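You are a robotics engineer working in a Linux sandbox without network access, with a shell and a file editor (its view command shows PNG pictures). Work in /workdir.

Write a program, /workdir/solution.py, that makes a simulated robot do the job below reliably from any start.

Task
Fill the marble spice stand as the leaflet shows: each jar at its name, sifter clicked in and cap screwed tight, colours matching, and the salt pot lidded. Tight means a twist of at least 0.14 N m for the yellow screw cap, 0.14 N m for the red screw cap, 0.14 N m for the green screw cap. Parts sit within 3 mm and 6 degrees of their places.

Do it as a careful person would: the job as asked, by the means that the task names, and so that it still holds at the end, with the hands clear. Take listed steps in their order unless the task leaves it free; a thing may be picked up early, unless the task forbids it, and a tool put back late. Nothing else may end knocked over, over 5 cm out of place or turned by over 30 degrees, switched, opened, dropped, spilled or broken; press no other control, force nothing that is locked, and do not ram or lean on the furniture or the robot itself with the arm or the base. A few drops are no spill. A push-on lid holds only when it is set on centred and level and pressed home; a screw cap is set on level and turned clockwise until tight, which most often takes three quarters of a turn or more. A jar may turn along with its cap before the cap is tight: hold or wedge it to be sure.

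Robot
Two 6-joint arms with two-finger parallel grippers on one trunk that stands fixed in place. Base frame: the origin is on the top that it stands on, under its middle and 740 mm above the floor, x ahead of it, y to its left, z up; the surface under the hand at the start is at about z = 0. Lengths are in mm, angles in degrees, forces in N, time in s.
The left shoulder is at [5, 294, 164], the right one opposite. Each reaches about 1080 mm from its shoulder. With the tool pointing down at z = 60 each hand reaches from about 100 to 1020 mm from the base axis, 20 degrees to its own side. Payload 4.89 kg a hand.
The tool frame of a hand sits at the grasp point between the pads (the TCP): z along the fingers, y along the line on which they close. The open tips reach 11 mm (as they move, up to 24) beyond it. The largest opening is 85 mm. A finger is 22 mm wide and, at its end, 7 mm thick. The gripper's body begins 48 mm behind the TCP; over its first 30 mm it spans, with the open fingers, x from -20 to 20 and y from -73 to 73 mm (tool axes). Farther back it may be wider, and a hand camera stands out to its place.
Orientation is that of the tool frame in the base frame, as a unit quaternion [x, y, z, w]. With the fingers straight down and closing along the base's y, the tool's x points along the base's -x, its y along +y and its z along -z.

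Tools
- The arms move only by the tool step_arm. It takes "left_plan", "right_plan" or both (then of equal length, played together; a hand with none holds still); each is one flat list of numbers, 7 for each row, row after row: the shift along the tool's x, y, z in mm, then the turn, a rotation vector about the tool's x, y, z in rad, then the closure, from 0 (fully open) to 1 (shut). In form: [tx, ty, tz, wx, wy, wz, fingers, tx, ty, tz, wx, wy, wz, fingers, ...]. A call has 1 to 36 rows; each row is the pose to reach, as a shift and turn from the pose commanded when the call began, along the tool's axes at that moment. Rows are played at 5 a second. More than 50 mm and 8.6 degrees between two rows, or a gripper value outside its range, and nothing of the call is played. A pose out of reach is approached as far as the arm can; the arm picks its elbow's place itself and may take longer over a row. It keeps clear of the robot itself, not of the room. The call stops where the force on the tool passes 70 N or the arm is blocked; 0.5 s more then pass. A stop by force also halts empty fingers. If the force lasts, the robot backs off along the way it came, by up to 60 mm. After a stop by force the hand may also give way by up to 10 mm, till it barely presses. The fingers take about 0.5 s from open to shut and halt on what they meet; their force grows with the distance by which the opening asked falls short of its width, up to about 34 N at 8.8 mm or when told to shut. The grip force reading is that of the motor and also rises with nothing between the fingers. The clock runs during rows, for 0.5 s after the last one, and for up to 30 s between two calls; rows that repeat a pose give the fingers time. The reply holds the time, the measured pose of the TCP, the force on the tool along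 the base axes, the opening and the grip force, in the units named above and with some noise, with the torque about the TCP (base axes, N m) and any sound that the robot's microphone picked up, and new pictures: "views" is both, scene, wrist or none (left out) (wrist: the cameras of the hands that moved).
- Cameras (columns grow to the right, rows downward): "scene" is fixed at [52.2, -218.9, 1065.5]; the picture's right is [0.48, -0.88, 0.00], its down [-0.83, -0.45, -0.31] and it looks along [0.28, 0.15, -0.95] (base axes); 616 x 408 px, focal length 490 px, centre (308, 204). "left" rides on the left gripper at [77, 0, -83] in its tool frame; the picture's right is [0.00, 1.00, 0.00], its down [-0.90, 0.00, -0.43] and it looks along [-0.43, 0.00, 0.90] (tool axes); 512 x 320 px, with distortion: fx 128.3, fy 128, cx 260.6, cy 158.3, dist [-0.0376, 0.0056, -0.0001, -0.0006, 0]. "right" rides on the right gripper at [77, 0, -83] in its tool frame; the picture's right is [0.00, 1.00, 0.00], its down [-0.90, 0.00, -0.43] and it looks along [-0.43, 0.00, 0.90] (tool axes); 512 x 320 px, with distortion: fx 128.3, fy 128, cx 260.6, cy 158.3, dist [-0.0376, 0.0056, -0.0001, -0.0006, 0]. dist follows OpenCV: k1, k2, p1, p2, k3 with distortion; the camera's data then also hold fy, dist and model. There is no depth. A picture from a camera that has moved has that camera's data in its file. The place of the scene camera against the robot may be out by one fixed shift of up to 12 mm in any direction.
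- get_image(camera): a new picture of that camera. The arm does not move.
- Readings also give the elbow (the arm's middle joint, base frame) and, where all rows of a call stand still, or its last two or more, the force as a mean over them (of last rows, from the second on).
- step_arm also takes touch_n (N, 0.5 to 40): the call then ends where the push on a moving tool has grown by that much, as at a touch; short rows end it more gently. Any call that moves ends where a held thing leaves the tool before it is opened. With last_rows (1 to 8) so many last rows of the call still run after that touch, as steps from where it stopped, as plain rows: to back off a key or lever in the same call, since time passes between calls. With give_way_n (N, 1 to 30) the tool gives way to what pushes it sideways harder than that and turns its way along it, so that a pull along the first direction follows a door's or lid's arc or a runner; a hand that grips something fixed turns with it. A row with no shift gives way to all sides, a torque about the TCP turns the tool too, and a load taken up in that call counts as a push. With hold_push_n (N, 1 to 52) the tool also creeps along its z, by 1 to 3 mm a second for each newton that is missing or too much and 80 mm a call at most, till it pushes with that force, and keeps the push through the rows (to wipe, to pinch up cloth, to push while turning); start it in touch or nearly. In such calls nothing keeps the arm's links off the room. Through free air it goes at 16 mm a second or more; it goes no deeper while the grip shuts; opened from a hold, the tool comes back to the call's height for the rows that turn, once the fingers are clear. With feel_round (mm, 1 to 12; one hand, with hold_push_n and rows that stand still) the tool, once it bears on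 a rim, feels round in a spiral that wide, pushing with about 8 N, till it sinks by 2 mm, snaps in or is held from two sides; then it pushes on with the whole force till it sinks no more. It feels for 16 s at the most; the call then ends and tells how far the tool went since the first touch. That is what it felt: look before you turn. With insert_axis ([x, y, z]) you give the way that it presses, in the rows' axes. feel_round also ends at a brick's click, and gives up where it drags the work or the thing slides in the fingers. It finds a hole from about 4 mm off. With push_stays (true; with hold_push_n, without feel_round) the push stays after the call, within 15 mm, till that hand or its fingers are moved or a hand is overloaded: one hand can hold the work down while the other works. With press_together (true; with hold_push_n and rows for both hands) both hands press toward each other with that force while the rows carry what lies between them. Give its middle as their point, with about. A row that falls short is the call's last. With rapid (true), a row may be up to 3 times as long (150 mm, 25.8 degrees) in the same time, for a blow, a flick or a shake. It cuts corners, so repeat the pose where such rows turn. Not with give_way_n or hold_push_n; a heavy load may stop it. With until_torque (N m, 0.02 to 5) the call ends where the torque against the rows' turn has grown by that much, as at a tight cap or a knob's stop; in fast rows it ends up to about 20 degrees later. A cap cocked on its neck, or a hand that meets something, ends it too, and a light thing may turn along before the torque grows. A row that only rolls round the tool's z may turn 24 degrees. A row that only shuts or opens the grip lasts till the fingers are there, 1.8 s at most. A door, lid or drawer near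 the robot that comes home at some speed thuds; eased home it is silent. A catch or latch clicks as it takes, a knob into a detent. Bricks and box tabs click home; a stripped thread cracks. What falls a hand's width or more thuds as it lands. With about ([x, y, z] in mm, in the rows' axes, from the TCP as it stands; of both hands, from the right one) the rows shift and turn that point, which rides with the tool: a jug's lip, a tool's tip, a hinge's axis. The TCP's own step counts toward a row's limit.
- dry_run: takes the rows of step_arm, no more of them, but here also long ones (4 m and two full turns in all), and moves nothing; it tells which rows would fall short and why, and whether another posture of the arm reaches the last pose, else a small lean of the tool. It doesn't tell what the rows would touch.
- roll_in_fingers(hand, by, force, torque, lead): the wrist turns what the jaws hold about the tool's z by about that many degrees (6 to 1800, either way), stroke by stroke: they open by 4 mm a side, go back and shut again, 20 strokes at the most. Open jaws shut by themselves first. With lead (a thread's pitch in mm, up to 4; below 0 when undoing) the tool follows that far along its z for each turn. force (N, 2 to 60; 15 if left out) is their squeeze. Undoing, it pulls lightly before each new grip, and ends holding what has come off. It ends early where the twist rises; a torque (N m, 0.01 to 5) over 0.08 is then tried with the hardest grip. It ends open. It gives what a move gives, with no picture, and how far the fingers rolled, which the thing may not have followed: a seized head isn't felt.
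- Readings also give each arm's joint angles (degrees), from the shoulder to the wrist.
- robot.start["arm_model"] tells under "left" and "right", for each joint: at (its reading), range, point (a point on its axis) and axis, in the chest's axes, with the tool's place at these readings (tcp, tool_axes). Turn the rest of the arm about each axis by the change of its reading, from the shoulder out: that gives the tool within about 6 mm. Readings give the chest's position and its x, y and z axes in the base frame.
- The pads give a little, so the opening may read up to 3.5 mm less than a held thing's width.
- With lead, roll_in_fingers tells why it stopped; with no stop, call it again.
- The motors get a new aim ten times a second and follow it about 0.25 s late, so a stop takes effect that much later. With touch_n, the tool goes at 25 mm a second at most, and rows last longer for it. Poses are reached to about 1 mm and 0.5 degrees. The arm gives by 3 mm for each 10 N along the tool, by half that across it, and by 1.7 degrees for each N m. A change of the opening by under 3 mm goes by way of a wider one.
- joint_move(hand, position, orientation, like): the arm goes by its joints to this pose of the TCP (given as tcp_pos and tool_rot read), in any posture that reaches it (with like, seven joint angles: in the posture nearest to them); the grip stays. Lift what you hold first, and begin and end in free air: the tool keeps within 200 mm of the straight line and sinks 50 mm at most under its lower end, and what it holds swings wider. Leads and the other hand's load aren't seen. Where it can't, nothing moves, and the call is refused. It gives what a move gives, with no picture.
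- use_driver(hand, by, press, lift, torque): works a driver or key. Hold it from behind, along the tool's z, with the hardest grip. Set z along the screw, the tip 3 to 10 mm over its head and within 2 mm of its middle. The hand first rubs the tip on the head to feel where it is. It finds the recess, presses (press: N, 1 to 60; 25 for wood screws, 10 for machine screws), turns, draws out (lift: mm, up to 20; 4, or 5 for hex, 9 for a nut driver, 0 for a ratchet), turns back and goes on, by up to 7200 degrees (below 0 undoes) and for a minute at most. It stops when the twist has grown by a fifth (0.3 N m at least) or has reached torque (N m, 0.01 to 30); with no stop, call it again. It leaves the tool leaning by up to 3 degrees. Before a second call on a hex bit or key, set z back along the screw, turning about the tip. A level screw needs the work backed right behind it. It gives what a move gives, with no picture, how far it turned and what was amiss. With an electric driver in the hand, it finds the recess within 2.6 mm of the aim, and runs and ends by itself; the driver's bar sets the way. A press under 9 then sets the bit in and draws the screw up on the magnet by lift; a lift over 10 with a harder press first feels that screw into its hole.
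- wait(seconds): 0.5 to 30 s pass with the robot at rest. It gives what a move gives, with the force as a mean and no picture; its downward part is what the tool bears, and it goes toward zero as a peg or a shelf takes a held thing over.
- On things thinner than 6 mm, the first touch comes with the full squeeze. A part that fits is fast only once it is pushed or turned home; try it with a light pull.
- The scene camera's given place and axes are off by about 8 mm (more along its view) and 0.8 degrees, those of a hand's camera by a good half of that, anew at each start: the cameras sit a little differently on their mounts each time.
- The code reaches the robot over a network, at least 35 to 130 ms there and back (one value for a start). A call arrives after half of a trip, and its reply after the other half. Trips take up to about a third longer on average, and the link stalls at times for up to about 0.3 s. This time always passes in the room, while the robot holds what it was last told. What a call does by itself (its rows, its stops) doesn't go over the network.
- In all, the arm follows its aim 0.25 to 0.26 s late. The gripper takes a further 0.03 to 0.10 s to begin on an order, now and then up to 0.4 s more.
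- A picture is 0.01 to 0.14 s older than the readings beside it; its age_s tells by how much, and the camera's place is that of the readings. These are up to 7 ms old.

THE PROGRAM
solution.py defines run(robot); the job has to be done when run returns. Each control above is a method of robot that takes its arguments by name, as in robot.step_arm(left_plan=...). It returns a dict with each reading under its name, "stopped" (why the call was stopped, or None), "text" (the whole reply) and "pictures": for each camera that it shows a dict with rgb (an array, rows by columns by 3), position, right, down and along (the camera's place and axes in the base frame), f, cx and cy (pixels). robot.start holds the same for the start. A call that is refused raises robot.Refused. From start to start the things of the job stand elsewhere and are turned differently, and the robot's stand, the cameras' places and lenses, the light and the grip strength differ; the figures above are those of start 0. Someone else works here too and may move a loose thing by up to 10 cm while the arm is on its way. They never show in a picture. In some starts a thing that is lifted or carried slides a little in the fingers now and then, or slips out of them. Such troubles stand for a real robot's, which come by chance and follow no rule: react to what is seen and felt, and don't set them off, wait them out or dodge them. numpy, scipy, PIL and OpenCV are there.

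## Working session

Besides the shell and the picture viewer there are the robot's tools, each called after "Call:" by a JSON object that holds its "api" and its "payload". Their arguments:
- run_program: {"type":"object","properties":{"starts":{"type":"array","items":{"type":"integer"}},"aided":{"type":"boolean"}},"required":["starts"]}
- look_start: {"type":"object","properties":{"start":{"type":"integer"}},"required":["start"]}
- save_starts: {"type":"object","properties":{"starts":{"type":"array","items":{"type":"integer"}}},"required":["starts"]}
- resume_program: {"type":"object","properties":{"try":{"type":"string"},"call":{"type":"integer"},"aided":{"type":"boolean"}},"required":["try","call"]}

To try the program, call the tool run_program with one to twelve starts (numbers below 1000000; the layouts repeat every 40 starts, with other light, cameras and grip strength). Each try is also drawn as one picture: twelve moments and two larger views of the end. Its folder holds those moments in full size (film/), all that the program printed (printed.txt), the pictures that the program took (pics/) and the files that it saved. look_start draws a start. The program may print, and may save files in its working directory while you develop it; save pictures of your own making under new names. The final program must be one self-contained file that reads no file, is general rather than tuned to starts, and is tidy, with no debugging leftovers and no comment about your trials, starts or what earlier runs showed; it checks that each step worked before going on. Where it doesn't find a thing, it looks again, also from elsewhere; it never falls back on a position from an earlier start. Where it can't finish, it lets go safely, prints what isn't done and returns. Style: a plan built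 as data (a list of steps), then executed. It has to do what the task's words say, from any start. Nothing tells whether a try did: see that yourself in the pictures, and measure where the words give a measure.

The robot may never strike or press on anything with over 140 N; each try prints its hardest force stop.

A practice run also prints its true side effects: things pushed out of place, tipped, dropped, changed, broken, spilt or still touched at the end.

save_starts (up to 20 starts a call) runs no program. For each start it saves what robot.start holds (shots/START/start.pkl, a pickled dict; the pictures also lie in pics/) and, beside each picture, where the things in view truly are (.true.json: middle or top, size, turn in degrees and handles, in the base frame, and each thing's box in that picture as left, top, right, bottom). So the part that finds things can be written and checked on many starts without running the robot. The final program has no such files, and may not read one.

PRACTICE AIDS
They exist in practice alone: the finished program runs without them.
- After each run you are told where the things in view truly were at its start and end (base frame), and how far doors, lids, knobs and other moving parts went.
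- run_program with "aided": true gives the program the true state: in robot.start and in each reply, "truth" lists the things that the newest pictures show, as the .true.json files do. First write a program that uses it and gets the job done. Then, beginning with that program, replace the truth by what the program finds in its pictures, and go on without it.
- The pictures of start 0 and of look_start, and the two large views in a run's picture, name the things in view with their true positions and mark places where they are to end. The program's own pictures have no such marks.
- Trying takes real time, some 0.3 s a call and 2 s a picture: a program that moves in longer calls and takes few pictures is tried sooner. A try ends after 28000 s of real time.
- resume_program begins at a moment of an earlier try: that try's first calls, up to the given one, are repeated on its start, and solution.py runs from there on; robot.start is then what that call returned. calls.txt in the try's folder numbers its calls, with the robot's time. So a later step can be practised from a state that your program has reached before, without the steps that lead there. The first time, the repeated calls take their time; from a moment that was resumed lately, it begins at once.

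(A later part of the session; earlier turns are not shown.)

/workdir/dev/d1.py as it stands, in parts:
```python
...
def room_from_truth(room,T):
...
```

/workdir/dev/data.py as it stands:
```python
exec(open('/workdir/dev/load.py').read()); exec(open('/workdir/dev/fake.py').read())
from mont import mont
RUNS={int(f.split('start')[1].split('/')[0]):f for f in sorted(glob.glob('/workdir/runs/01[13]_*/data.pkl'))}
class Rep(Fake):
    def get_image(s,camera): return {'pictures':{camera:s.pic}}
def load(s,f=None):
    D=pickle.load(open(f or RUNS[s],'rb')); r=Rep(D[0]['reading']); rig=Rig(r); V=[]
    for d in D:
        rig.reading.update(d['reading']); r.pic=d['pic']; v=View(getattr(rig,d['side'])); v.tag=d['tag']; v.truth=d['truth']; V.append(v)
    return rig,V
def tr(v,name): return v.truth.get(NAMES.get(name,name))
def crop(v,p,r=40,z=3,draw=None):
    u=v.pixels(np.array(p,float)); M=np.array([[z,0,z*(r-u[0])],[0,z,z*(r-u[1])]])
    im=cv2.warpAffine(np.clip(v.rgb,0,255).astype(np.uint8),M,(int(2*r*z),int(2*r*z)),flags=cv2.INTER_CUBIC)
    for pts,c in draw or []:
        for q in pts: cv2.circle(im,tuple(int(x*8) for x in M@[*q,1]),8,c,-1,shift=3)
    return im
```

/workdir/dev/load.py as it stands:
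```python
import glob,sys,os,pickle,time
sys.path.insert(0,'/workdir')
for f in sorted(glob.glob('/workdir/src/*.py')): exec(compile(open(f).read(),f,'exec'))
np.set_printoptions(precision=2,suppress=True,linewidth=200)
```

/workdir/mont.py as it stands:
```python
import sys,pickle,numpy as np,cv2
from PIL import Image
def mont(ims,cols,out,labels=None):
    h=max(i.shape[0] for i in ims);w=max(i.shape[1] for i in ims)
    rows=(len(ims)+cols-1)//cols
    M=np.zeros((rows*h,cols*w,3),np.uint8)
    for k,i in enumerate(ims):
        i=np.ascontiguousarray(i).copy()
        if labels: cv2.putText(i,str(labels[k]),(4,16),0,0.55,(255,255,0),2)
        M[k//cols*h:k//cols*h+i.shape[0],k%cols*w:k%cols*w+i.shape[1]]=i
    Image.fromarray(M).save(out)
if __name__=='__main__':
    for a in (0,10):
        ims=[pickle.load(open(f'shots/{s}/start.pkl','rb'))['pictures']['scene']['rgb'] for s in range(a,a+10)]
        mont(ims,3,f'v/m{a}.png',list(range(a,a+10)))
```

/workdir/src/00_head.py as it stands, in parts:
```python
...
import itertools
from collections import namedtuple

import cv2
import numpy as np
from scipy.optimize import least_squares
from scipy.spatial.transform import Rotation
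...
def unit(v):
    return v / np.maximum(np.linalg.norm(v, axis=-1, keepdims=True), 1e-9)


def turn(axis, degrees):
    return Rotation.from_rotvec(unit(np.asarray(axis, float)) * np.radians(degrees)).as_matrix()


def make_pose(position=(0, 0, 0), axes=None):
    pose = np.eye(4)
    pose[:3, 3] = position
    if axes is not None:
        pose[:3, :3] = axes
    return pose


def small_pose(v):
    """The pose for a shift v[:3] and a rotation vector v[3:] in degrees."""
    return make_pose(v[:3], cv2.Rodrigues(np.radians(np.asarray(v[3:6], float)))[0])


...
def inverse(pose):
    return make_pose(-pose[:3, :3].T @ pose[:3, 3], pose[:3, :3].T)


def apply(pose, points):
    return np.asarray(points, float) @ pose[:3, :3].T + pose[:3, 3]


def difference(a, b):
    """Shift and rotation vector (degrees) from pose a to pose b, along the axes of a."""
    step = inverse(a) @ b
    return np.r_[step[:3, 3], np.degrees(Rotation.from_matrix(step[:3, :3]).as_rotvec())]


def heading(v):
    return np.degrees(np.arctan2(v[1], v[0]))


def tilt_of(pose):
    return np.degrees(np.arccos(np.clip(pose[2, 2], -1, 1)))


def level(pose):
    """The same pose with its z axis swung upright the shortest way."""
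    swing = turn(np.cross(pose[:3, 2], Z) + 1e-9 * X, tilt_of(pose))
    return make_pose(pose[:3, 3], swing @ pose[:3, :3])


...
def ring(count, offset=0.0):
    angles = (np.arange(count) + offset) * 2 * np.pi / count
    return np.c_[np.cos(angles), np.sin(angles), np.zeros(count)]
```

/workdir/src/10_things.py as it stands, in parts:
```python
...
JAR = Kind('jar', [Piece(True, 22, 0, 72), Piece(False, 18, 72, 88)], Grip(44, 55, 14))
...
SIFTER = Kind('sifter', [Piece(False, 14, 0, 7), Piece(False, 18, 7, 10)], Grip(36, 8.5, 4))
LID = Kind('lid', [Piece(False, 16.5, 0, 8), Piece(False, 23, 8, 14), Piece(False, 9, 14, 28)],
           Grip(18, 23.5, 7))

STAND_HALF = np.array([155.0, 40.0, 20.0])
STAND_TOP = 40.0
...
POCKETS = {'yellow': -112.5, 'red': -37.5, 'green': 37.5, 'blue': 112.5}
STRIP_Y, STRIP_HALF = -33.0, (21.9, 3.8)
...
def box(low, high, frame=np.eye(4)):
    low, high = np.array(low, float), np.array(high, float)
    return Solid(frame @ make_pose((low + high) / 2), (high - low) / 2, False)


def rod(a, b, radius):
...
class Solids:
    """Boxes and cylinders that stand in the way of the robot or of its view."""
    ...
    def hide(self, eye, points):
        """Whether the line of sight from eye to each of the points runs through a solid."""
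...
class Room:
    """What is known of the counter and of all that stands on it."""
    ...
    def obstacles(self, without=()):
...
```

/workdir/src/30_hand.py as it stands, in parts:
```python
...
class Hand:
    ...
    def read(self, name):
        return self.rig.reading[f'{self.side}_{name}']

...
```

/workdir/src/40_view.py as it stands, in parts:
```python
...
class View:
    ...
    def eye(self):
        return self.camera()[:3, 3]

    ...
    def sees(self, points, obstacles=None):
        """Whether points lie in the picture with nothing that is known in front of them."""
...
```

View /workdir/v/a.png

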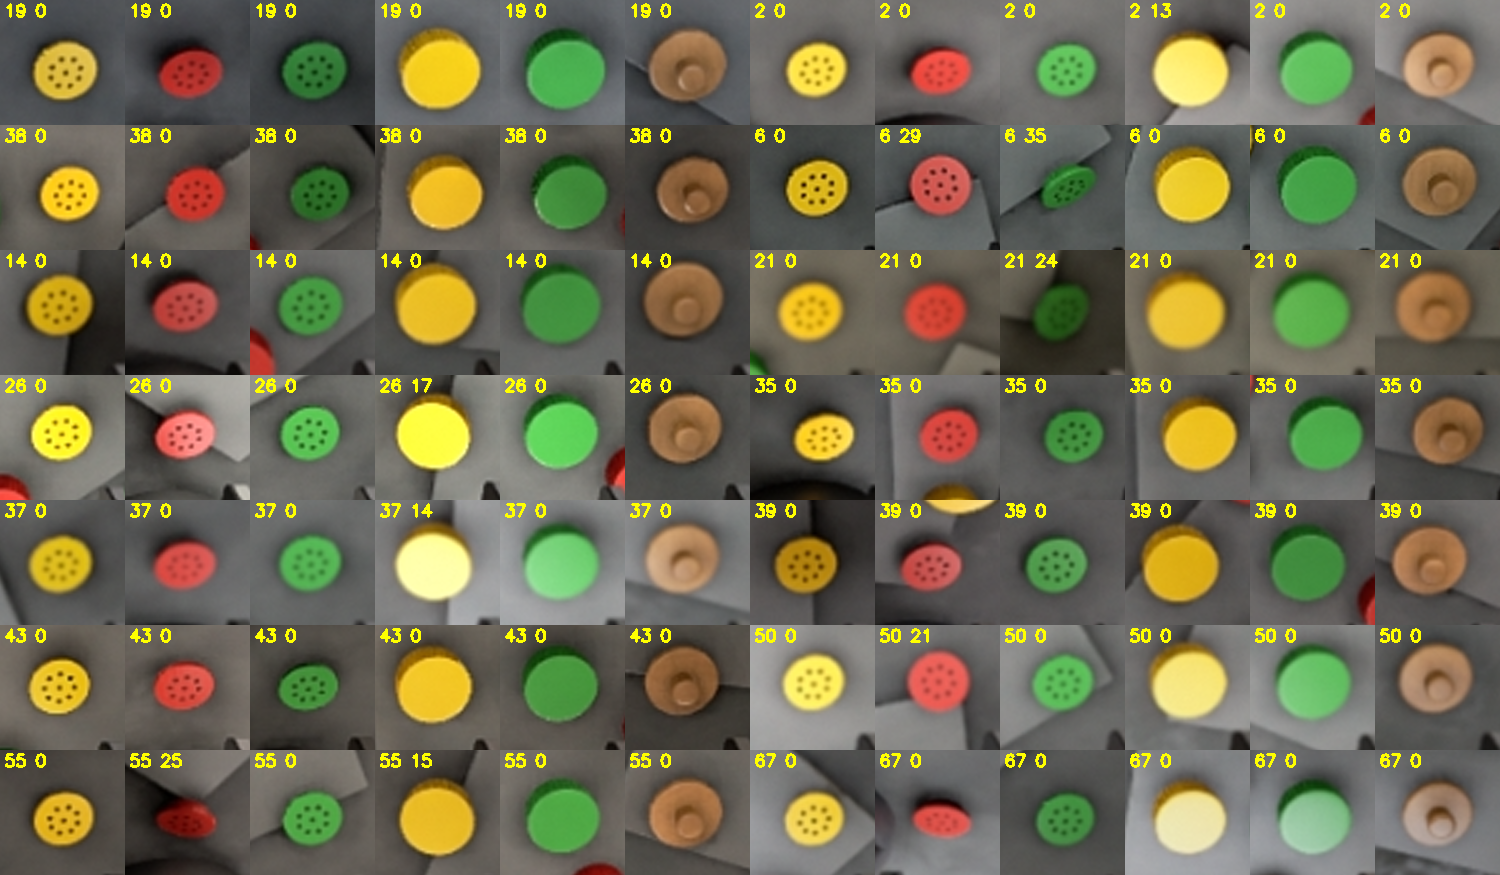

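View /workdir/v/b.png

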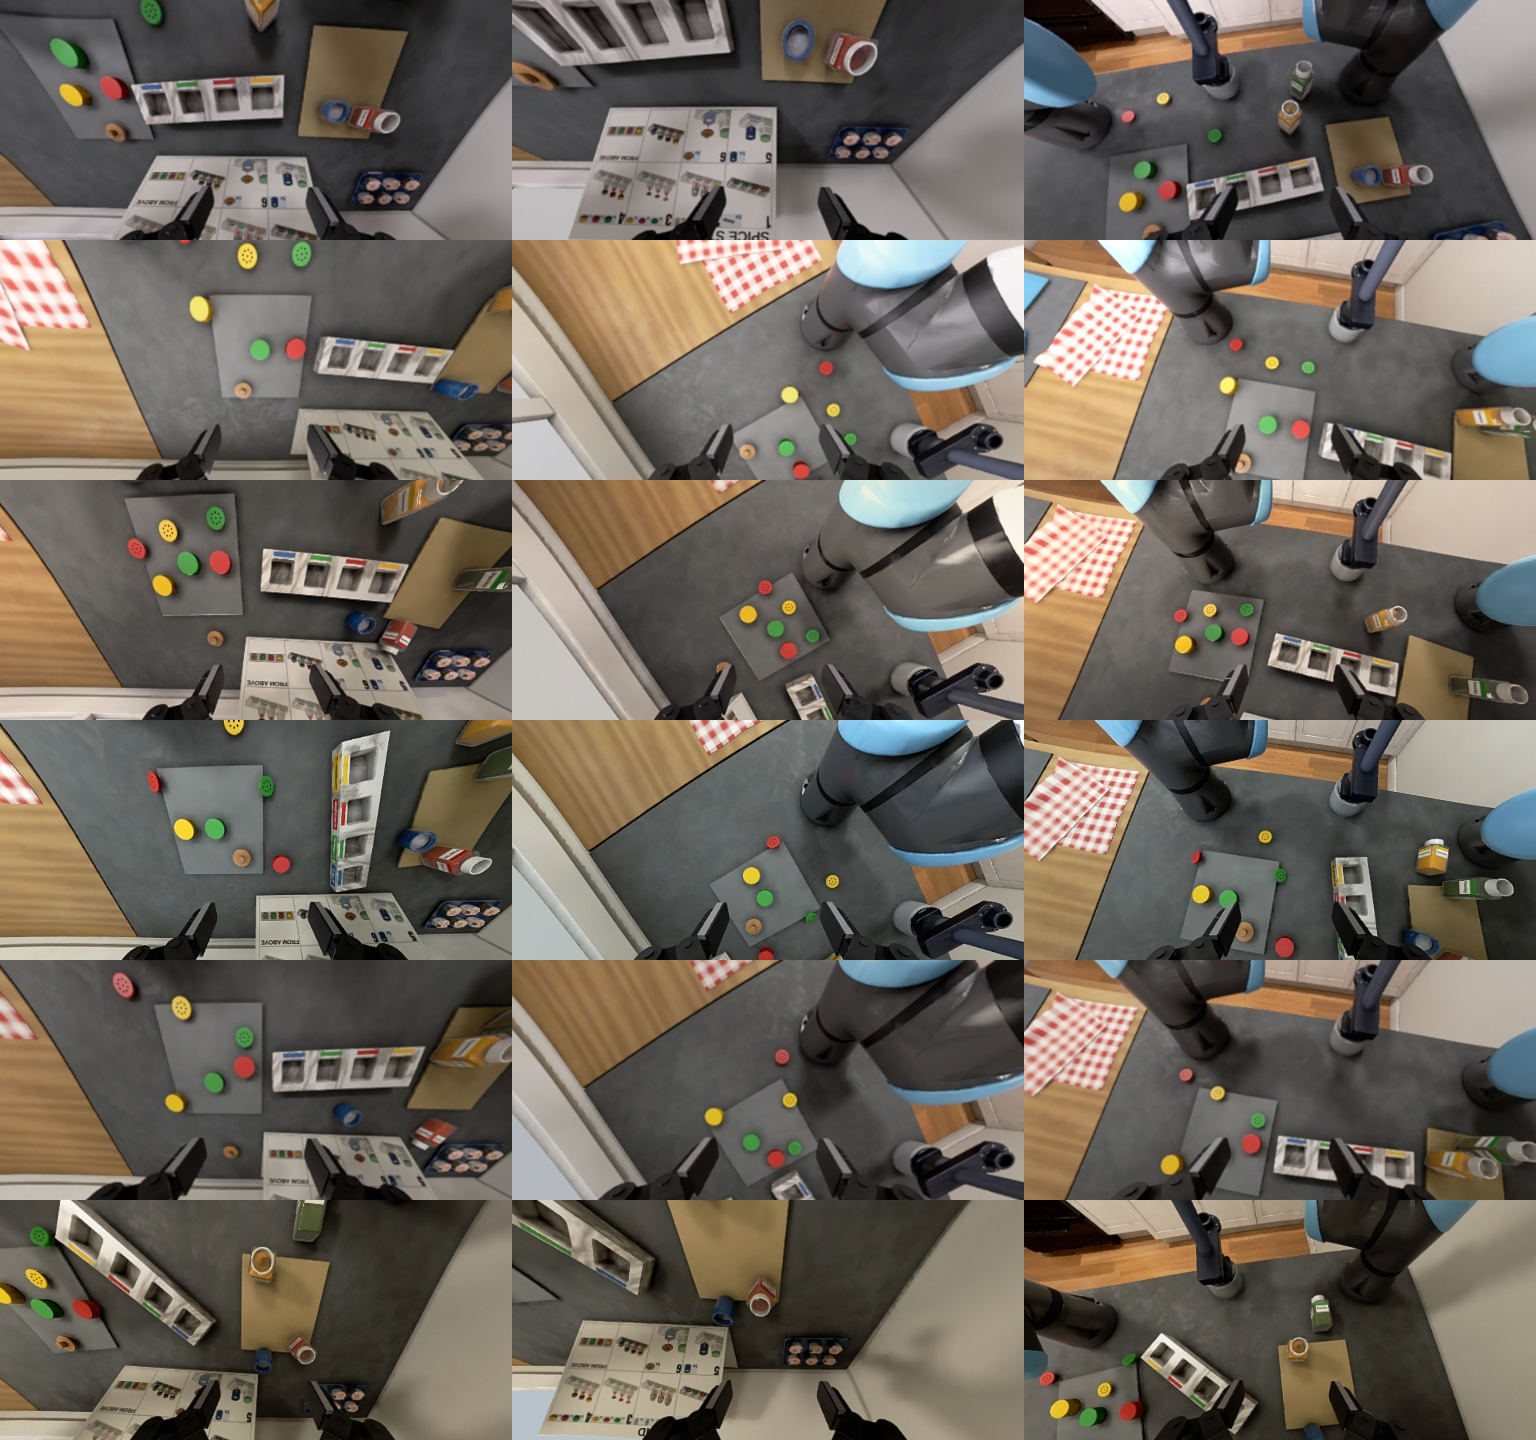

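```bash
cd /workdir && cat > src/55_edges.py <<'E'
# ------------------------------------------------------------------------- exact poses from edges

# An edge is a set of points with the direction that leads out of the shape; the cue weighs red,
# green and blue so that their sum drops on the way out.
Edges = namedtuple('Edges', 'points outward along cues')
Sighting = namedtuple('Sighting', 'view points pixels normals share')

CUES = {'yellow': (0.5, 0.5, -1), 'red': (1, -0.5, -0.5), 'green': (-0.5, 1, -0.5),
        'blue': (-0.7, -0.3, 1), 'brown': (1, 0, -1), 'white': (0.1, 0.2, 0.7),
        'light': (0.35, 0.35, 0.2)}
FAINTEST_EDGE = 3.0


def edges_of(points, outward, along, cue):
    return Edges(*np.broadcast_arrays(points, outward, along, np.array(CUES[cue], float)))


def joined(edges):
    return Edges(*map(np.vstack, zip(*edges)))


def rectangle_edges(middle, a, b, counts, cue):
    """The sides of the rectangle middle +- a +- b, without their ends."""
    return joined([edges_of(middle + side * out + np.linspace(-1, 1, count + 2)[1:-1, None] * along,
                            side * unit(out), unit(along), cue)
                   for along, out, count in ((a, b, counts[0]), (b, a, counts[1]))
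                   for side in (1, -1)])


def stand_edges(eye):
    top = Z * STAND_TOP
    return joined([rectangle_edges(top, X * STAND_HALF[0], Y * STAND_HALF[1], (36, 12), 'white')]
                  + [rectangle_edges(top + (x, STRIP_Y, 0), X * STRIP_HALF[0], Y * STRIP_HALF[1],
                                     (7, 2), colour) for colour, x in POCKETS.items()])


def sight(view, shape, pose, reach, obstacles):
    """Look for the edges of shape up to reach pixels beside where pose puts them."""
    edges = shape(apply(inverse(pose), view.eye))
    seen = view.sees(apply(pose, edges.points), obstacles)
    points, outward, along, cues = (field[seen] for field in edges)
    if len(points) < 6:
        return None
    pixels, beside, ahead = (view.pixels(apply(pose, points + step)) for step in (0, outward, along))
    normals = unit(ahead - pixels) @ [[0, 1], [-1, 0]]
    normals *= np.sign(((beside - pixels) * normals).sum(axis=1, keepdims=True))
    offsets = np.arange(-reach - 2, reach + 2.01, 0.25)
    probes = (pixels[:, None] + offsets[:, None] * normals[:, None]).astype(np.float32)
    colours = cv2.remap(view.rgb, probes, None, cv2.INTER_CUBIC, borderMode=cv2.BORDER_REPLICATE)
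    drop = -4 * gaussian_filter1d((colours * cues[:, None]).sum(axis=2), 2, axis=1, order=1)
    inner = drop[:, 8:-8]
    peaks = (inner >= drop[:, 7:-9]) & (inner > drop[:, 9:-7]) & (inner > FAINTEST_EDGE)
    best = (peaks * inner * (1 - 0.6 * (offsets[8:-8] / reach) ** 2)).argmax(axis=1) + 8
    found = peaks.any(axis=1)
    before, at, after = (drop[found, best[found] + i] for i in (-1, 0, 1))
    offset = offsets[best[found]] + 0.125 * (before - after) / (before - 2 * at + after)
    return Sighting(view, points[found], pixels[found] + offset[:, None] * normals[found],
                    normals[found], 1 / len(points))


def misfit(sighting, pose, mount=None):
    pixels = sighting.view.pixels(apply(pose, sighting.points), mount)
    return ((pixels - sighting.pixels) * sighting.normals).sum(axis=1)


def support(views, shape, pose, obstacles):
    """For each view, the share of the visible edges that lie right where pose puts them."""
    sightings = [sight(view, shape, pose, 2.5, obstacles) for view in views]
    return [(np.abs(misfit(s, pose)) < 0.8).sum() * s.share for s in sightings if s]


def robust_step(residuals, prior, scale):
    """The parameters that make residuals small, heeding outliers little and prior lightly."""
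    values = np.zeros(len(prior))
    start = residuals(values)
    slope = np.array([(residuals(step) - start) / 0.01 for step in 0.01 * np.eye(len(prior))]).T
    for _ in range(8):
        weighted = slope.T / (1 + ((start + slope @ values) / scale) ** 2)
        values = -np.linalg.solve(weighted @ slope + np.diag(prior), weighted @ start)
    return values


def fit_edges(views, shape, pose, free, obstacles=None, reaches=(4, 3, 2, 1.5, 1.5)):
    """Move pose till the edges match; free lists the ways it may move, along its own axes."""
    ways = np.eye(6)[list(free)]
    for reach in reaches:
        sightings = [s for s in (sight(v, shape, pose, reach, obstacles) for v in views) if s]
        if not sightings:
            break
        step = robust_step(lambda v: np.concatenate(
            [misfit(s, pose @ small_pose(v @ ways)) for s in sightings]),
            np.full(len(ways), 0.02), reach / 4)
        pose = pose @ small_pose(step @ ways)
    return pose


def calibrate(hand, views, stand, obstacles):
    """Find how the hand's camera sits on its mount, from views of the stand; gives the stand."""
    ways = np.eye(6)[[0, 1, 5]]
    for reach in (9, 7, 5, 4, 3, 2, 1.5, 1.5):
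        sightings = [s for s in (sight(v, stand_edges, stand, reach, obstacles) for v in views) if s]
        step = robust_step(lambda v: np.concatenate(
            [misfit(s, stand @ small_pose(v[6:] @ ways), hand.mount + v[:6]) for s in sightings]),
            np.r_[np.full(3, 0.05), np.full(3, 2.0), np.full(3, 0.01)], reach / 5)
        hand.mount += step[:6]
        stand = stand @ small_pose(step[6:] @ ways)
    return stand


E
sed -i 's/from scipy.optimize import least_squares/from scipy.ndimage import gaussian_filter1d/' src/00_head.py
cat > /tmp/a.py <<'E'
exec(open('dev/data.py').read())
M={}
for s in RUNS:
    rig,V=load(s); room_from_truth(rig.room,V[9].truth); t0=time.time()
    for h in rig.hands:
        W=[v for v in V if v.side==h.side and v.tag in('stand','survey')]
        T=W[-1].truth; room_from_truth(rig.room,T); ob=rig.room.obstacles(['stand'])
        S=calibrate(h,W,rig.room.stand,ob); r=np.concatenate([misfit(x,S) for x in [sight(v,stand_edges,S,1.5,ob) for v in W] if x])
        print(s,h.side,h.mount,difference(rig.room.stand,S)[[0,1,5]],np.array(support(W,stand_edges,S,ob)),np.median(np.abs(r)).round(2)); M[s,h.side]=h.mount.copy()
print(time.time()-t0)
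pickle.dump(M,open('dev/mounts.pkl','wb'))
E
python3 /tmp/a.py
```

```text
19 left [ 0.86 -2.71  1.6   0.13  0.06 -0.53] [ 0.36  0.73 -0.09] [1.   1.   1.   0.99 1.   1.   0.92 0.9 ] 0.15
19 right [-0.16 -2.55 10.24  0.41  0.58  0.6 ] [ 0.29  0.66 -0.11] [1.   1.   1.   0.81 0.97 1.   0.91 0.93] 0.12
2 left [-0.71 -0.36 -3.9  -0.04  0.06 -0.13] [ 0.03 -0.19 -0.06] [1.   0.99 0.99 0.99 0.98 0.98 0.98 1.  ] 0.11
2 right [-3.95 -1.76 -6.88  0.39  0.38  0.02] [-0.08  0.05 -0.18] [1.   1.   0.99 1.   0.96 0.99 1.  ] 0.13
38 left [ 2.08  2.54  4.63  0.07  0.5  -0.36] [ 0.31  0.29 -0.07] [1.   1.   1.   0.99 1.   1.   0.9  1.  ] 0.14
38 right [-6.55 -3.54 -7.04 -0.13  0.26  0.04] [0.41 0.25 0.  ] [1.   1.   1.   1.   1.   0.93 0.95 1.  ] 0.12
6 left [ 4.71 -4.16 -6.01 -0.13 -0.11 -0.57] [-0.    0.    0.38] [1.   1.   0.97 1.   1.   0.95 0.98 0.92] 0.13
6 right [-0.12 -0.38  0.73 -0.6  -0.21  0.4 ] [0.3  0.03 0.32] [0.91 1.   1.   1.   0.95 0.98 0.98 0.94] 0.13
14 left [-1.03 -0.24 -1.18 -0.3   0.11  0.06] [-0.27 -0.34  0.23] [1.   1.   1.   1.   1.   1.   0.93 1.  ] 0.12
14 right [ 5.59  4.55  9.04 -0.33 -0.18 -0.29] [-0.72 -0.32  0.17] [0.96 1.   1.   0.83 1.   0.99 0.93 1.  ] 0.19
21 left [-1.   -0.37 -8.62 -0.51 -0.36 -0.67] [ 0.05  0.58 -0.47] [1.   0.99 1.   0.99 0.99 1.   1.  ] 0.12
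21 right [ 3.86  1.25  1.28 -0.35 -0.2  -0.49] [ 0.3   0.39 -0.54] [0.84 1.   0.91 0.74 0.95 0.97 1.   0.99] 0.25
26 left [-0.57  2.32 -9.09 -0.18 -0.04 -0.16] [ 0.34 -0.05  0.46] [1.   1.   1.   1.   1.   1.   0.99] 0.12
26 right [ 1.65  3.18 -4.26 -0.24 -0.15  0.12] [0.12 0.14 0.5 ] [0.99 1.   1.   0.97 1.   1.   0.99] 0.12
35 left [-4.33 -1.64  1.98  0.07 -0.32  0.4 ] [ 0.75 -0.31 -0.38] [1.   0.98 1.   1.   1.   1.   0.98] 0.17
35 right [-7.29  1.93 -8.06 -0.15 -0.22  0.16] [ 0.43 -0.38 -0.48] [1.   1.   1.   1.   1.   1.   1.   0.97] 0.14
37 left [-3.82 -0.12  7.4  -0.34 -0.07 -0.02] [ 0.45  0.07 -0.18] [0.99 1.   1.   0.8  1.   0.99 0.98 1.  ] 0.17
37 right [ 2.49  0.57 -0.54 -0.05  0.07  0.29] [ 0.34  0.19 -0.1 ] [0.97 1.   0.99 0.98 1.   0.99 0.95 0.97] 0.22
39 left [-1.74 -0.81 -3.49  0.   -0.31  0.01] [-0.3   0.09  0.03] [1.   1.   1.   0.99 1.   0.99 0.92 1.  ] 0.16
39 right [ 5.31 -2.01  0.31 -0.45 -0.07  0.06] [-0.28  0.15 -0.02] [0.99 1.   1.   1.   0.99 1.   0.9  1.  ] 0.15
43 left [ 3.93  2.98 -0.16  0.19  0.02  0.27] [-0.15 -0.13 -0.23] [1.   0.96 1.   1.   1.   1.   0.96] 0.14
43 right [ 2.63  1.86 -2.77 -0.21  0.12 -0.04] [-0.24 -0.09 -0.27] [1.   1.   1.   1.   0.99 1.   1.   0.99] 0.13
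50 left [-5.09 -1.37  8.19 -0.34  0.32  0.11] [ 0.13 -0.44  0.49] [0.98 1.   1.   0.98 0.95 0.97 0.98 1.  ] 0.12
50 right [-0.54  5.23 -2.62  0.36  0.19  0.47] [-0.17 -0.54  0.41] [1.   1.   0.98 0.92 0.96 0.98 1.  ] 0.18
55 left [ 0.94  2.91  0.44 -0.01 -0.23  0.28] [0.43 0.08 0.12] [1.   1.   1.   1.   0.99 0.99 1.   0.96] 0.13
55 right [ 0.1  -3.68 -4.54 -0.28  0.    0.41] [ 0.16 -0.06  0.08] [0.9  1.   0.99 0.85 0.99 0.89 1.   0.91] 0.13
67 left [-0.29  4.28 -4.05 -0.17 -0.06 -0.4 ] [ 0.68 -0.46 -0.45] [1.   1.   0.99 1.   1.   0.96 0.87 0.97] 0.18
67 right [-0.52 -3.11 -9.26 -0.17 -0.35 -0.26] [ 0.82 -0.41 -0.61] [1.   0.99 0.93 0.99 1.   0.96 0.98] 0.18
1.3902852535247803
```

```bash
cd /workdir && cat >> dev/data.py <<'E'
def loadc(s):
    rig,V=load(s); M=pickle.load(open('/workdir/dev/mounts.pkl','rb'))
    for h in rig.hands: h.mount[:]=M[s,h.side]
    return rig,V
def samp(v,P):
    m=v.pixels(P).astype(np.float32); return cv2.remap(v.rgb,m,None,cv2.INTER_CUBIC)
def tpose(v,n):
    r=Room(); room_from_truth(r,v.truth); return r.parts[n].pose
E
cat > /tmp/a.py <<'E'
exec(open('dev/data.py').read())
from collections import defaultdict
A=defaultdict(list); a=np.arange(-30,30.01,.25)
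def plane(o,u,w,b): return np.array(o,float)+a[None,:,None]*u+b[:,None,None]*w
zz=np.arange(95,-8,-.25)
for s in RUNS:
    rig,V=loadc(s)
    for v in V:
        for n,p in rig.room.parts.items():
            t=tr(v,n)
            if not t or t['tilt']>1: continue
            P=tpose(v,n); e=apply(inverse(P),v.eye); 
            if np.linalg.norm(e)>330 or not v.sees(apply(P,ring(6)*25+Z*p.height*.7)).all(): continue
            if p.kind is JAR:
                for k in range(4):
                    R=turn(Z,90*k)
                    if unit(e-Z*45)@R[:,0]>.45:
                        A[n+' face'].append(samp(v,apply(P,plane(R[:,0]*22,R[:,1],Z,zz))))
                        A[n+' in'].append(samp(v,apply(P,plane(R[:,0]*19.5,R[:,1],Z,zz))))
            if v.tag==n:
                r=unit(e*[1,1,0]); w=np.cross(Z,r); key=p.kind.name if p.kind in(JAR,) else n
                A[key+' top'].append(samp(v,apply(P,plane(Z*(p.height if p.kind is not LID else 14),w,r,a))))
keys=sorted(A); ims=[np.clip(np.median(A[k],0)*1.3,0,255).astype(np.uint8) for k in keys]
for k,im in zip(keys,ims):
    for i in range(0,im.shape[1],40): im[-6:,i]=255
    for i in range(20 if im.shape[0]>300 else 0,im.shape[0],40): im[i,:6]=255
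mont([im for k,im in zip(keys,ims) if im.shape[0]>300],6,'v/a.png',[k+str(len(A[k])) for k,im in zip(keys,ims) if im.shape[0]>300])
mont([im for k,im in zip(keys,ims) if im.shape[0]<300],5,'v/b.png',[k for k,im in zip(keys,ims) if im.shape[0]<300])
def peaks(x,c):
    d=np.gradient(gaussian_filter1d(c,2))*4; return [(float(x[i]),round(float(d[i]),1)) for i in range(1,len(d)-1) if abs(d[i])>2.5 and abs(d[i])>=max(abs(d[i-1]),abs(d[i+1]))]
for n in('turmeric jar','paprika jar','parsley jar'):
    m=np.median(A[n+' face'],0); print(n,'vert B',peaks(zz,m[:,80:160,2].mean(1))); print(' horiz B',peaks(a,m[(zz<46)&(zz>32),:,2].mean(0)))
    m=np.median(A[n+' in'],0); c=m@np.array(CUES[rig.room.parts[n].colour]); print(' in vert',peaks(zz,c[:,80:160].mean(1)),peaks(a,c[(zz<24)&(zz>10)].mean(0)))
for k in keys:
    if 'top' in k:
        m=np.median(A[k],0); c=m@np.array(CUES[{'jar':'white','sal':'blue'}.get(k[:3],k.split()[0]) if 'lid' not in k else 'brown']); l=m@np.array(CUES['light'])
        print(k,'across',peaks(a,c[110:131].mean(0)),'\n    along',peaks(a,c[:,110:131].mean(1)),'light',peaks(a,l[:,110:131].mean(1)))
E
python3 /tmp/a.py
```

```text
turmeric jar vert B [(94.25, 10.2), (91.25, -10.0), (79.0, -7.8), (64.75, -9.3), (61.0, -3.1), (54.5, 21.5), (48.25, -14.1), (44.25, 13.8), (37.5, -13.2), (36.0, -15.5), (1.75, -6.1)]
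 horiz B [(-22.25, 2.5), (-18.75, -5.6), (-16.25, 16.5), (-13.0, -2.5), (16.25, -13.9), (18.5, 4.3), (21.5, -5.2)]
 in vert [(92.5, -5.7), (90.75, -2.9), (76.25, 9.5), (70.0, 3.3), (58.5, 3.6), (55.25, -6.0), (50.5, -14.5), (47.0, -4.6), (34.25, 5.7), (32.0, 8.4), (17.25, -2.6), (8.0, -3.3), (3.0, -2.6)] [(-23.0, 5.5), (-19.5, 5.7), (-16.5, 5.9), (18.0, -4.6), (19.75, -5.1), (22.0, -3.9)]
paprika jar vert B [(94.25, 8.9), (82.0, -7.4), (78.75, -9.1), (63.25, -8.0), (55.0, 31.7), (49.5, -15.7), (45.0, 17.2), (37.0, -22.4), (4.25, -4.1), (2.5, -4.3), (0.25, -4.3)]
 horiz B [(-23.75, 3.5), (-19.25, -3.2), (-16.75, 20.2), (-4.5, -3.0), (-2.5, 3.0), (16.25, -17.9), (20.5, -5.8)]
 in vert [(77.0, 4.7), (74.25, 3.7), (68.25, 2.8), (60.5, 5.4), (57.25, 2.5), (52.75, -18.7), (45.75, -4.3), (33.75, 6.8), (32.0, 6.4), (20.25, -2.5), (17.0, -2.6), (-7.0, -3.1)] [(-22.0, 2.6), (-18.75, 5.1)]
parsley jar vert B [(93.5, -3.7), (91.5, 5.4), (82.5, -7.3), (79.0, -4.6), (74.0, -3.1), (64.0, -3.9), (61.75, -5.6), (55.25, 31.6), (49.0, -16.9), (45.0, 15.7), (36.5, -20.8), (0.75, -8.9)]
 horiz B [(-27.25, -2.8), (-22.25, 3.6), (-20.0, 3.8), (-16.5, 19.1), (-1.0, -3.2), (10.0, -3.4), (12.25, 4.0), (15.5, -16.4), (21.5, -9.2), (27.0, 4.3)]
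 in vert [(60.5, 6.7), (51.5, -8.0), (48.5, -9.0), (30.0, 3.0)] [(-24.75, -2.6), (23.5, 2.7)]
green cap top across [(-22.25, 21.5), (21.5, -19.5)] 
    along [(-21.5, 15.9), (21.75, -8.2), (22.75, -8.3), (28.25, -12.5)] light [(-21.5, 7.3), (22.25, -22.5), (29.0, 8.1)]
green sifter top across [(-17.75, 20.2), (-11.5, -5.7), (-7.0, 6.8), (-2.5, -6.5), (1.75, 4.9), (6.25, -6.7), (11.0, 5.7), (18.0, -20.8)] 
    along [(-18.0, 16.2), (-15.75, 9.6), (-12.25, -3.7), (-10.75, -3.7), (-7.0, 4.0), (-3.5, -3.4), (-2.0, -4.2), (2.0, 4.6), (6.5, -4.9), (10.75, 5.4), (18.25, -17.2)] light [(-18.0, 11.6), (-10.5, -7.6), (-7.25, 8.2), (-2.0, -11.2), (1.25, 12.1), (6.75, -8.6), (10.25, 8.3), (17.75, -19.5), (21.0, 4.4), (24.5, 3.4)]
jar top across [(-18.25, 55.6), (-15.75, -31.2), (-11.75, -10.3), (15.25, 53.4), (18.0, -50.4), (21.5, -3.1)] 
    along [(-18.25, 37.9), (-15.25, -23.8), (-10.5, -5.0), (-7.5, -4.4), (11.75, -3.7), (15.5, 49.8), (18.25, -23.5), (24.75, -19.0)] light [(-18.25, 33.5), (-15.25, -21.5), (-10.75, -4.6), (-9.25, -4.3), (12.0, -3.4), (15.5, 44.9), (18.25, -21.6), (24.75, -14.3)]
red cap top across [(-22.0, 32.0), (21.75, -31.9)] 
    along [(-21.75, 27.7), (21.75, -12.3), (23.75, -8.6), (28.75, -18.9)] light [(-21.0, 10.0), (22.25, -22.4), (28.75, 9.6)]
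red sifter top across [(-17.25, 25.2), (-10.75, -7.8), (-6.0, 6.8), (-1.25, -7.7), (2.5, 9.1), (6.75, -6.5), (11.0, 7.9), (17.75, -30.8)] 
    along [(-17.5, 19.1), (-11.75, -3.2), (-6.0, 3.2), (-2.5, -5.4), (-0.5, -2.9), (1.75, 6.1), (6.5, -4.2), (10.5, 5.5), (18.75, -20.7)] light [(-18.5, 8.8), (-10.75, -5.8), (-7.25, 5.5), (-2.0, -8.0), (1.75, 8.8), (7.0, -7.1), (10.25, 7.3), (18.25, -22.8), (26.75, 5.4)]
salt pot lid top across [(-27.0, 2.7), (-23.5, 16.7), (-21.5, 14.5), (-9.25, -2.8), (-5.75, 3.2), (5.25, -3.0), (8.25, 2.8), (12.5, 2.5), (21.0, -15.4), (23.0, -17.3)] 
    along [(-21.5, 14.8), (-0.5, -4.0), (1.25, 2.7), (4.5, -3.0), (8.25, 2.8), (20.75, -2.9), (23.5, -16.8), (25.0, -16.6)] light [(-22.25, 16.2), (2.0, -13.2), (7.75, 10.5), (20.0, 2.6), (23.25, -20.6), (28.75, 3.5)]
salt pot top across [(-22.75, 12.8), (-22.0, 12.9), (-18.25, -5.3), (-17.25, -5.3), (-14.75, -4.5), (17.75, 8.0), (21.75, -15.6), (24.0, -3.6)] 
    along [(-21.75, 13.5), (-15.25, -4.1), (-12.75, -3.3), (-10.25, -3.5), (-8.25, -5.8), (-6.5, -4.6), (15.25, 3.2), (18.0, 9.2), (20.25, 8.9), (22.75, -7.0), (24.5, -2.6), (27.75, -3.7), (29.25, -4.0)] light [(-21.5, 13.3), (-18.75, -19.9), (-11.5, -3.5), (-7.25, 20.3), (-3.25, 3.3), (6.75, 2.9), (14.75, -9.3), (18.5, 3.2), (22.25, -9.9)]
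yellow cap top across [(-21.75, 40.8), (22.0, -39.5)] 
    along [(-21.75, 32.3), (-20.0, 27.2), (21.25, -14.0), (23.5, -16.4), (28.0, -21.5)] light [(-25.0, -3.1), (-21.5, 28.5), (22.25, -27.9), (28.25, -6.0)]
yellow sifter top across [(-28.5, 2.7), (-17.75, 34.7), (-11.75, -7.9), (-10.0, -8.3), (-6.5, 12.4), (-1.75, -12.4), (1.75, 12.2), (6.25, -10.2), (10.25, 9.1), (11.75, 7.2), (18.75, -36.9)] 
    along [(-18.75, 29.7), (-17.0, 25.7), (-10.5, -7.0), (-6.5, 6.8), (-2.25, -8.3), (1.25, 10.7), (6.0, -8.2), (9.0, 3.5), (11.5, 8.6), (18.75, -35.4), (28.75, -3.2)] light [(-18.5, 26.6), (-10.5, -12.3), (-7.5, 12.6), (-1.75, -17.9), (1.25, 19.3), (7.0, -10.7), (10.25, 10.4), (18.75, -34.1), (23.75, 4.2)]
```

View /workdir/v/a.png

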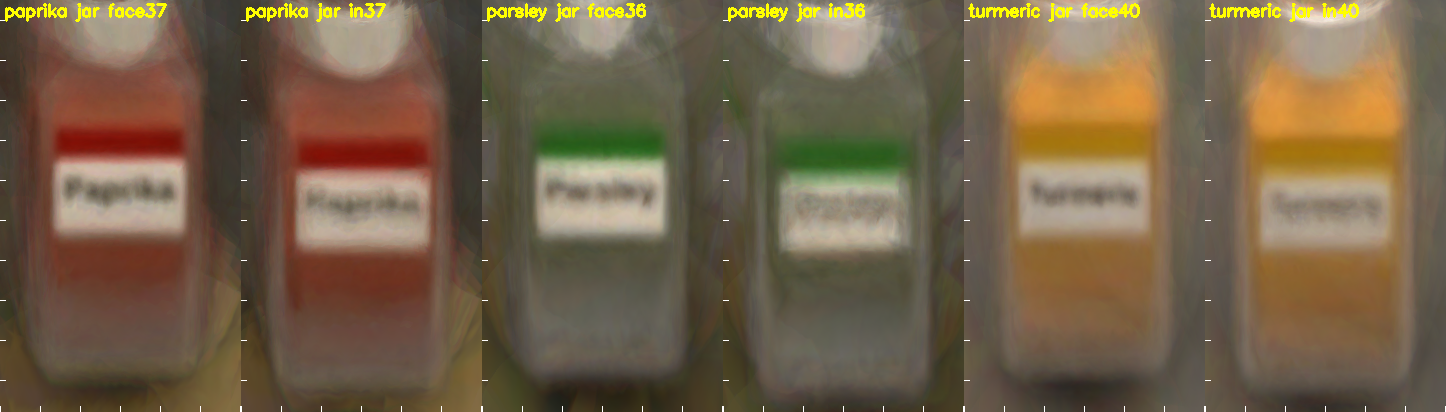

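View /workdir/v/b.png

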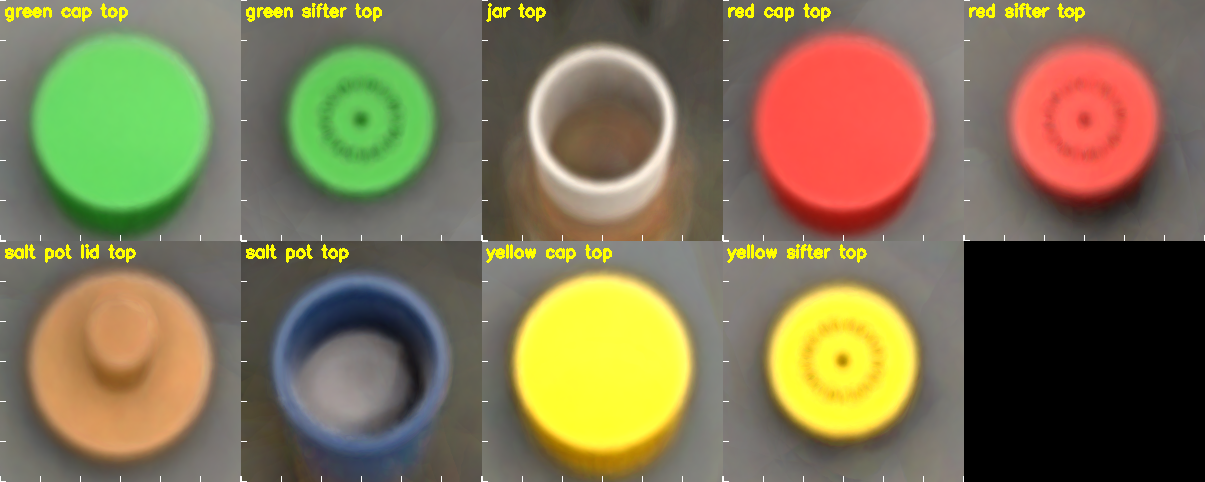

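```bash
cd /workdir && python3 - <<'E'
p='src/55_edges.py'; s=open(p).read()
s=s.replace('''def sight(view''','''def drum_edges(eye, piece, cue):
    """The outline of a cylinder as seen from eye, and the rim of its top where that is lit."""
    out = ring(36)
    along, near = np.cross(Z, out), out @ eye > piece.radius
    edges = []
    for z, up in ((piece.top, 1), (piece.bottom, -1)):
        rim = out * piece.radius + Z * z
        if (eye[2] - z) * up < 0:
            edges.append(edges_of(rim[near], Z * up, along[near], cue))
        else:
            edges.append(edges_of(rim[~near], out[~near], along[~near], cue))
            if up > 0 and cue != 'blue':
                edges.append(edges_of(rim[near], out[near], along[near], 'light'))
    spread = np.degrees(np.arccos(min(piece.radius / np.hypot(*eye[:2]), 1)))
    heights = np.arange(piece.bottom + 3, piece.top - 2, 4.0)[:, None]
    for angle in (spread, -spread) if spread > 25 else ():
        side = turn(Z, heading(eye) + angle) @ X
        edges.append(edges_of(side * piece.radius + Z * heights, side, Z, cue))
    return joined(edges)


def jar_edges(eye):
    """The white neck and the white fields of the labels."""
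    body, neck = JAR.pieces
    edges = [drum_edges(eye, neck, 'white')]
    if eye[2] > neck.top + 20:
        out = ring(24)
        edges.append(edges_of(out * NECK_BORE + Z * neck.top, -out, np.cross(Z, out), 'white'))
    for out in ring(4):
        middle = out * body.radius + Z * LABEL_HEIGHT
        if unit(eye - middle) @ out > 0.2:
            edges.append(rectangle_edges(middle, np.cross(Z, out) * LABEL_HALF[0],
                                         Z * LABEL_HALF[1], (12, 4), 'white'))
    edges = joined(edges)
    core = Solids([box((-20, -20, 0), (20, 20, body.top - 5)), rod(Z * 70, Z * 85, NECK_BORE - 1)])
    return Edges(*(field[~core.hide(eye, edges.points)] for field in edges))


def part_edges(part, eye):
    if part.kind is JAR:
        return jar_edges(eye)
    edges = []
    for piece in part.kind.pieces:
        outline = drum_edges(eye, piece, part.colour)
        others = [rod(Z * p.bottom, Z * p.top, p.radius) for p in part.kind.pieces if p != piece]
        if others:
            beside = outline.points + 1.5 * outline.outward
            lost = Solids(others).hide(eye, eye + 2 * (beside - eye))
            if piece.radius == max(p.radius for p in part.kind.pieces):
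                lost &= outline.points[:, 2] != piece.top
                lost |= Solids(others).hide(eye, outline.points)
            outline = Edges(*(field[~lost] for field in outline))
        edges.append(outline)
    return joined(edges)


def sight(view''')
open(p,'w').write(s)
p='src/10_things.py'; s=open(p).read()
s=s.replace('''STAND_HALF =''','''NECK_BORE = 15.5
LABEL_HEIGHT, LABEL_HALF = 45.8, (16.3, 9.3)

STAND_HALF =''')
open(p,'w').write(s)
p='src/00_head.py'; s=open(p).read()
s=s.replace('from collections import namedtuple\n','from collections import namedtuple\nfrom functools import cached_property, partial\n')
open(p,'w').write(s)
E
cat > /tmp/a.py <<'E'
exec(open('dev/data.py').read())
from collections import defaultdict
E=defaultdict(list); rng=np.random.default_rng(0); t0=time.time()
for s in RUNS:
    rig,V=loadc(s)
    for n,p in rig.room.parts.items():
        W=[v for v in V if v.tag==n]
        if len(W)<2 or tr(W[0],n)['centre']!=tr(W[-1],n)['centre'] or tr(W[0],n)['tilt']>1: continue
        room_from_truth(rig.room,W[-1].truth); ob=rig.room.obstacles([p]); sh=partial(part_edges,p); P0=p.pose
        P=fit_edges(W,sh,P0@small_pose(rng.normal(size=6)*[1.5,1.5,1.5,2,2,2]),range(6 if p.kind is JAR else 5),ob)
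        P2=fit_edges(W,sh,make_pose(P[:3,3]*[1,1,0]+Z*P0[2,3],level(P)[:3,:3]),(0,1,5),ob,(2,1.5))
        C=W[0].tool[:3,:3]; top=Z*p.height*.8
        E[p.kind.name].append(np.r_[(apply(P,top)-apply(P0,top))@C,np.degrees(P[:3,2]@C[:,:2]),difference(P0,P)[5],(P2[:3,3]-P0[:3,3])@C[:,:2],difference(P0,P2)[5],np.mean(support(W,sh,P,ob)),np.min(support(W,sh,P2,ob))])
for k,e in E.items(): e=np.array(e); print(k,len(e),'\n mean',e.mean(0),'\n std ',e.std(0),'\n max ',np.abs(e).max(0),e[:,-2:].min(0))
print(time.time()-t0)
E
python3 /tmp/a.py
```

```text
jar 33 
 mean [ 0.25  0.26 -0.43 -2.28  0.57 -0.52 -0.4  -0.15 -0.22  0.88  0.82] 
 std  [0.51 0.63 0.55 7.   1.73 0.94 1.54 1.46 0.44 0.12 0.16] 
 max  [ 2.    2.91  2.11 29.01  8.37  3.83  6.3   7.52  1.8   0.98  0.96] [0.38 0.2 ]
sifter 37 
 mean [-0.08  0.16 -0.1  -3.95 -0.06  0.26 -0.11  0.14  0.25  0.95  0.91] 
 std  [0.46 0.4  0.56 7.38 0.81 1.72 0.36 0.39 1.72 0.07 0.12] 
 max  [ 1.45  1.06  2.28 28.22  2.45  3.91  1.    1.07  3.92  1.    1.  ] [0.71 0.65]
cap 37 
 mean [-0.45  0.15  1.65  1.45 -0.32  0.09  0.22  0.13  0.11  0.97  0.93] 
 std  [0.35 0.38 0.47 0.69 0.5  2.27 0.28 0.4  2.26 0.02 0.06] 
 max  [1.38 0.72 2.57 3.48 1.22 5.95 0.81 0.9  5.93 1.   1.  ] [0.9  0.74]
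pot 12 
 mean [-0.47  0.24  0.6   5.61  0.12 -0.01 -3.38  0.03 -0.    0.69  0.34] 
 std  [0.54 0.41 0.77 3.91 1.2  1.59 3.83 0.94 1.59 0.06 0.19] 
 max  [1.57 0.98 1.88 9.71 2.92 2.47 9.01 2.26 2.47 0.8  0.6 ] [0.61 0.1 ]
lid 13 
 mean [-0.49  0.02  1.52 -0.02 -0.53 -0.05  0.08  0.11 -0.03  0.99  0.97] 
 std  [0.52 0.32 0.44 1.09 0.9  1.69 0.31 0.29 1.69 0.01 0.04] 
 max  [1.07 0.76 2.25 2.31 2.19 4.12 0.99 0.43 4.08 1.   1.  ] [0.96 0.88]
31.250314712524414
```

```bash
cd /workdir && cat > /tmp/a.py <<'E'
exec(open('dev/data.py').read())
ims=[];lab=[]
for n,ss in (('salt pot',(19,38,14,37)),('green sifter',(19,2,14,37)),('turmeric jar',(19,2,14,37)),('parsley jar',(19,38,14,37))):
  for s in ss:
    rig,V=loadc(s); p=rig.room.parts[n]; W=[v for v in V if v.tag==n]
    room_from_truth(rig.room,W[-1].truth); ob=rig.room.obstacles([p]); sh=partial(part_edges,p)
    P=fit_edges(W,sh,p.pose,range(6),ob)
    for v in W[1:]:
        g=sight(v,sh,p.pose,3,ob); z=190/2/(38 if p.kind is not SIFTER else 22)
        ims.append(crop(v,p.middle,190/2/z,z,[(g.pixels,(0,255,255)),(v.pixels(apply(p.pose,g.points)),(255,0,255))])); lab.append(f'{s} {tilt_of(P):.0f}')
mont(ims,8,'v/a.png',lab)
E
python3 /tmp/a.py
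```

```text
(no output)
```

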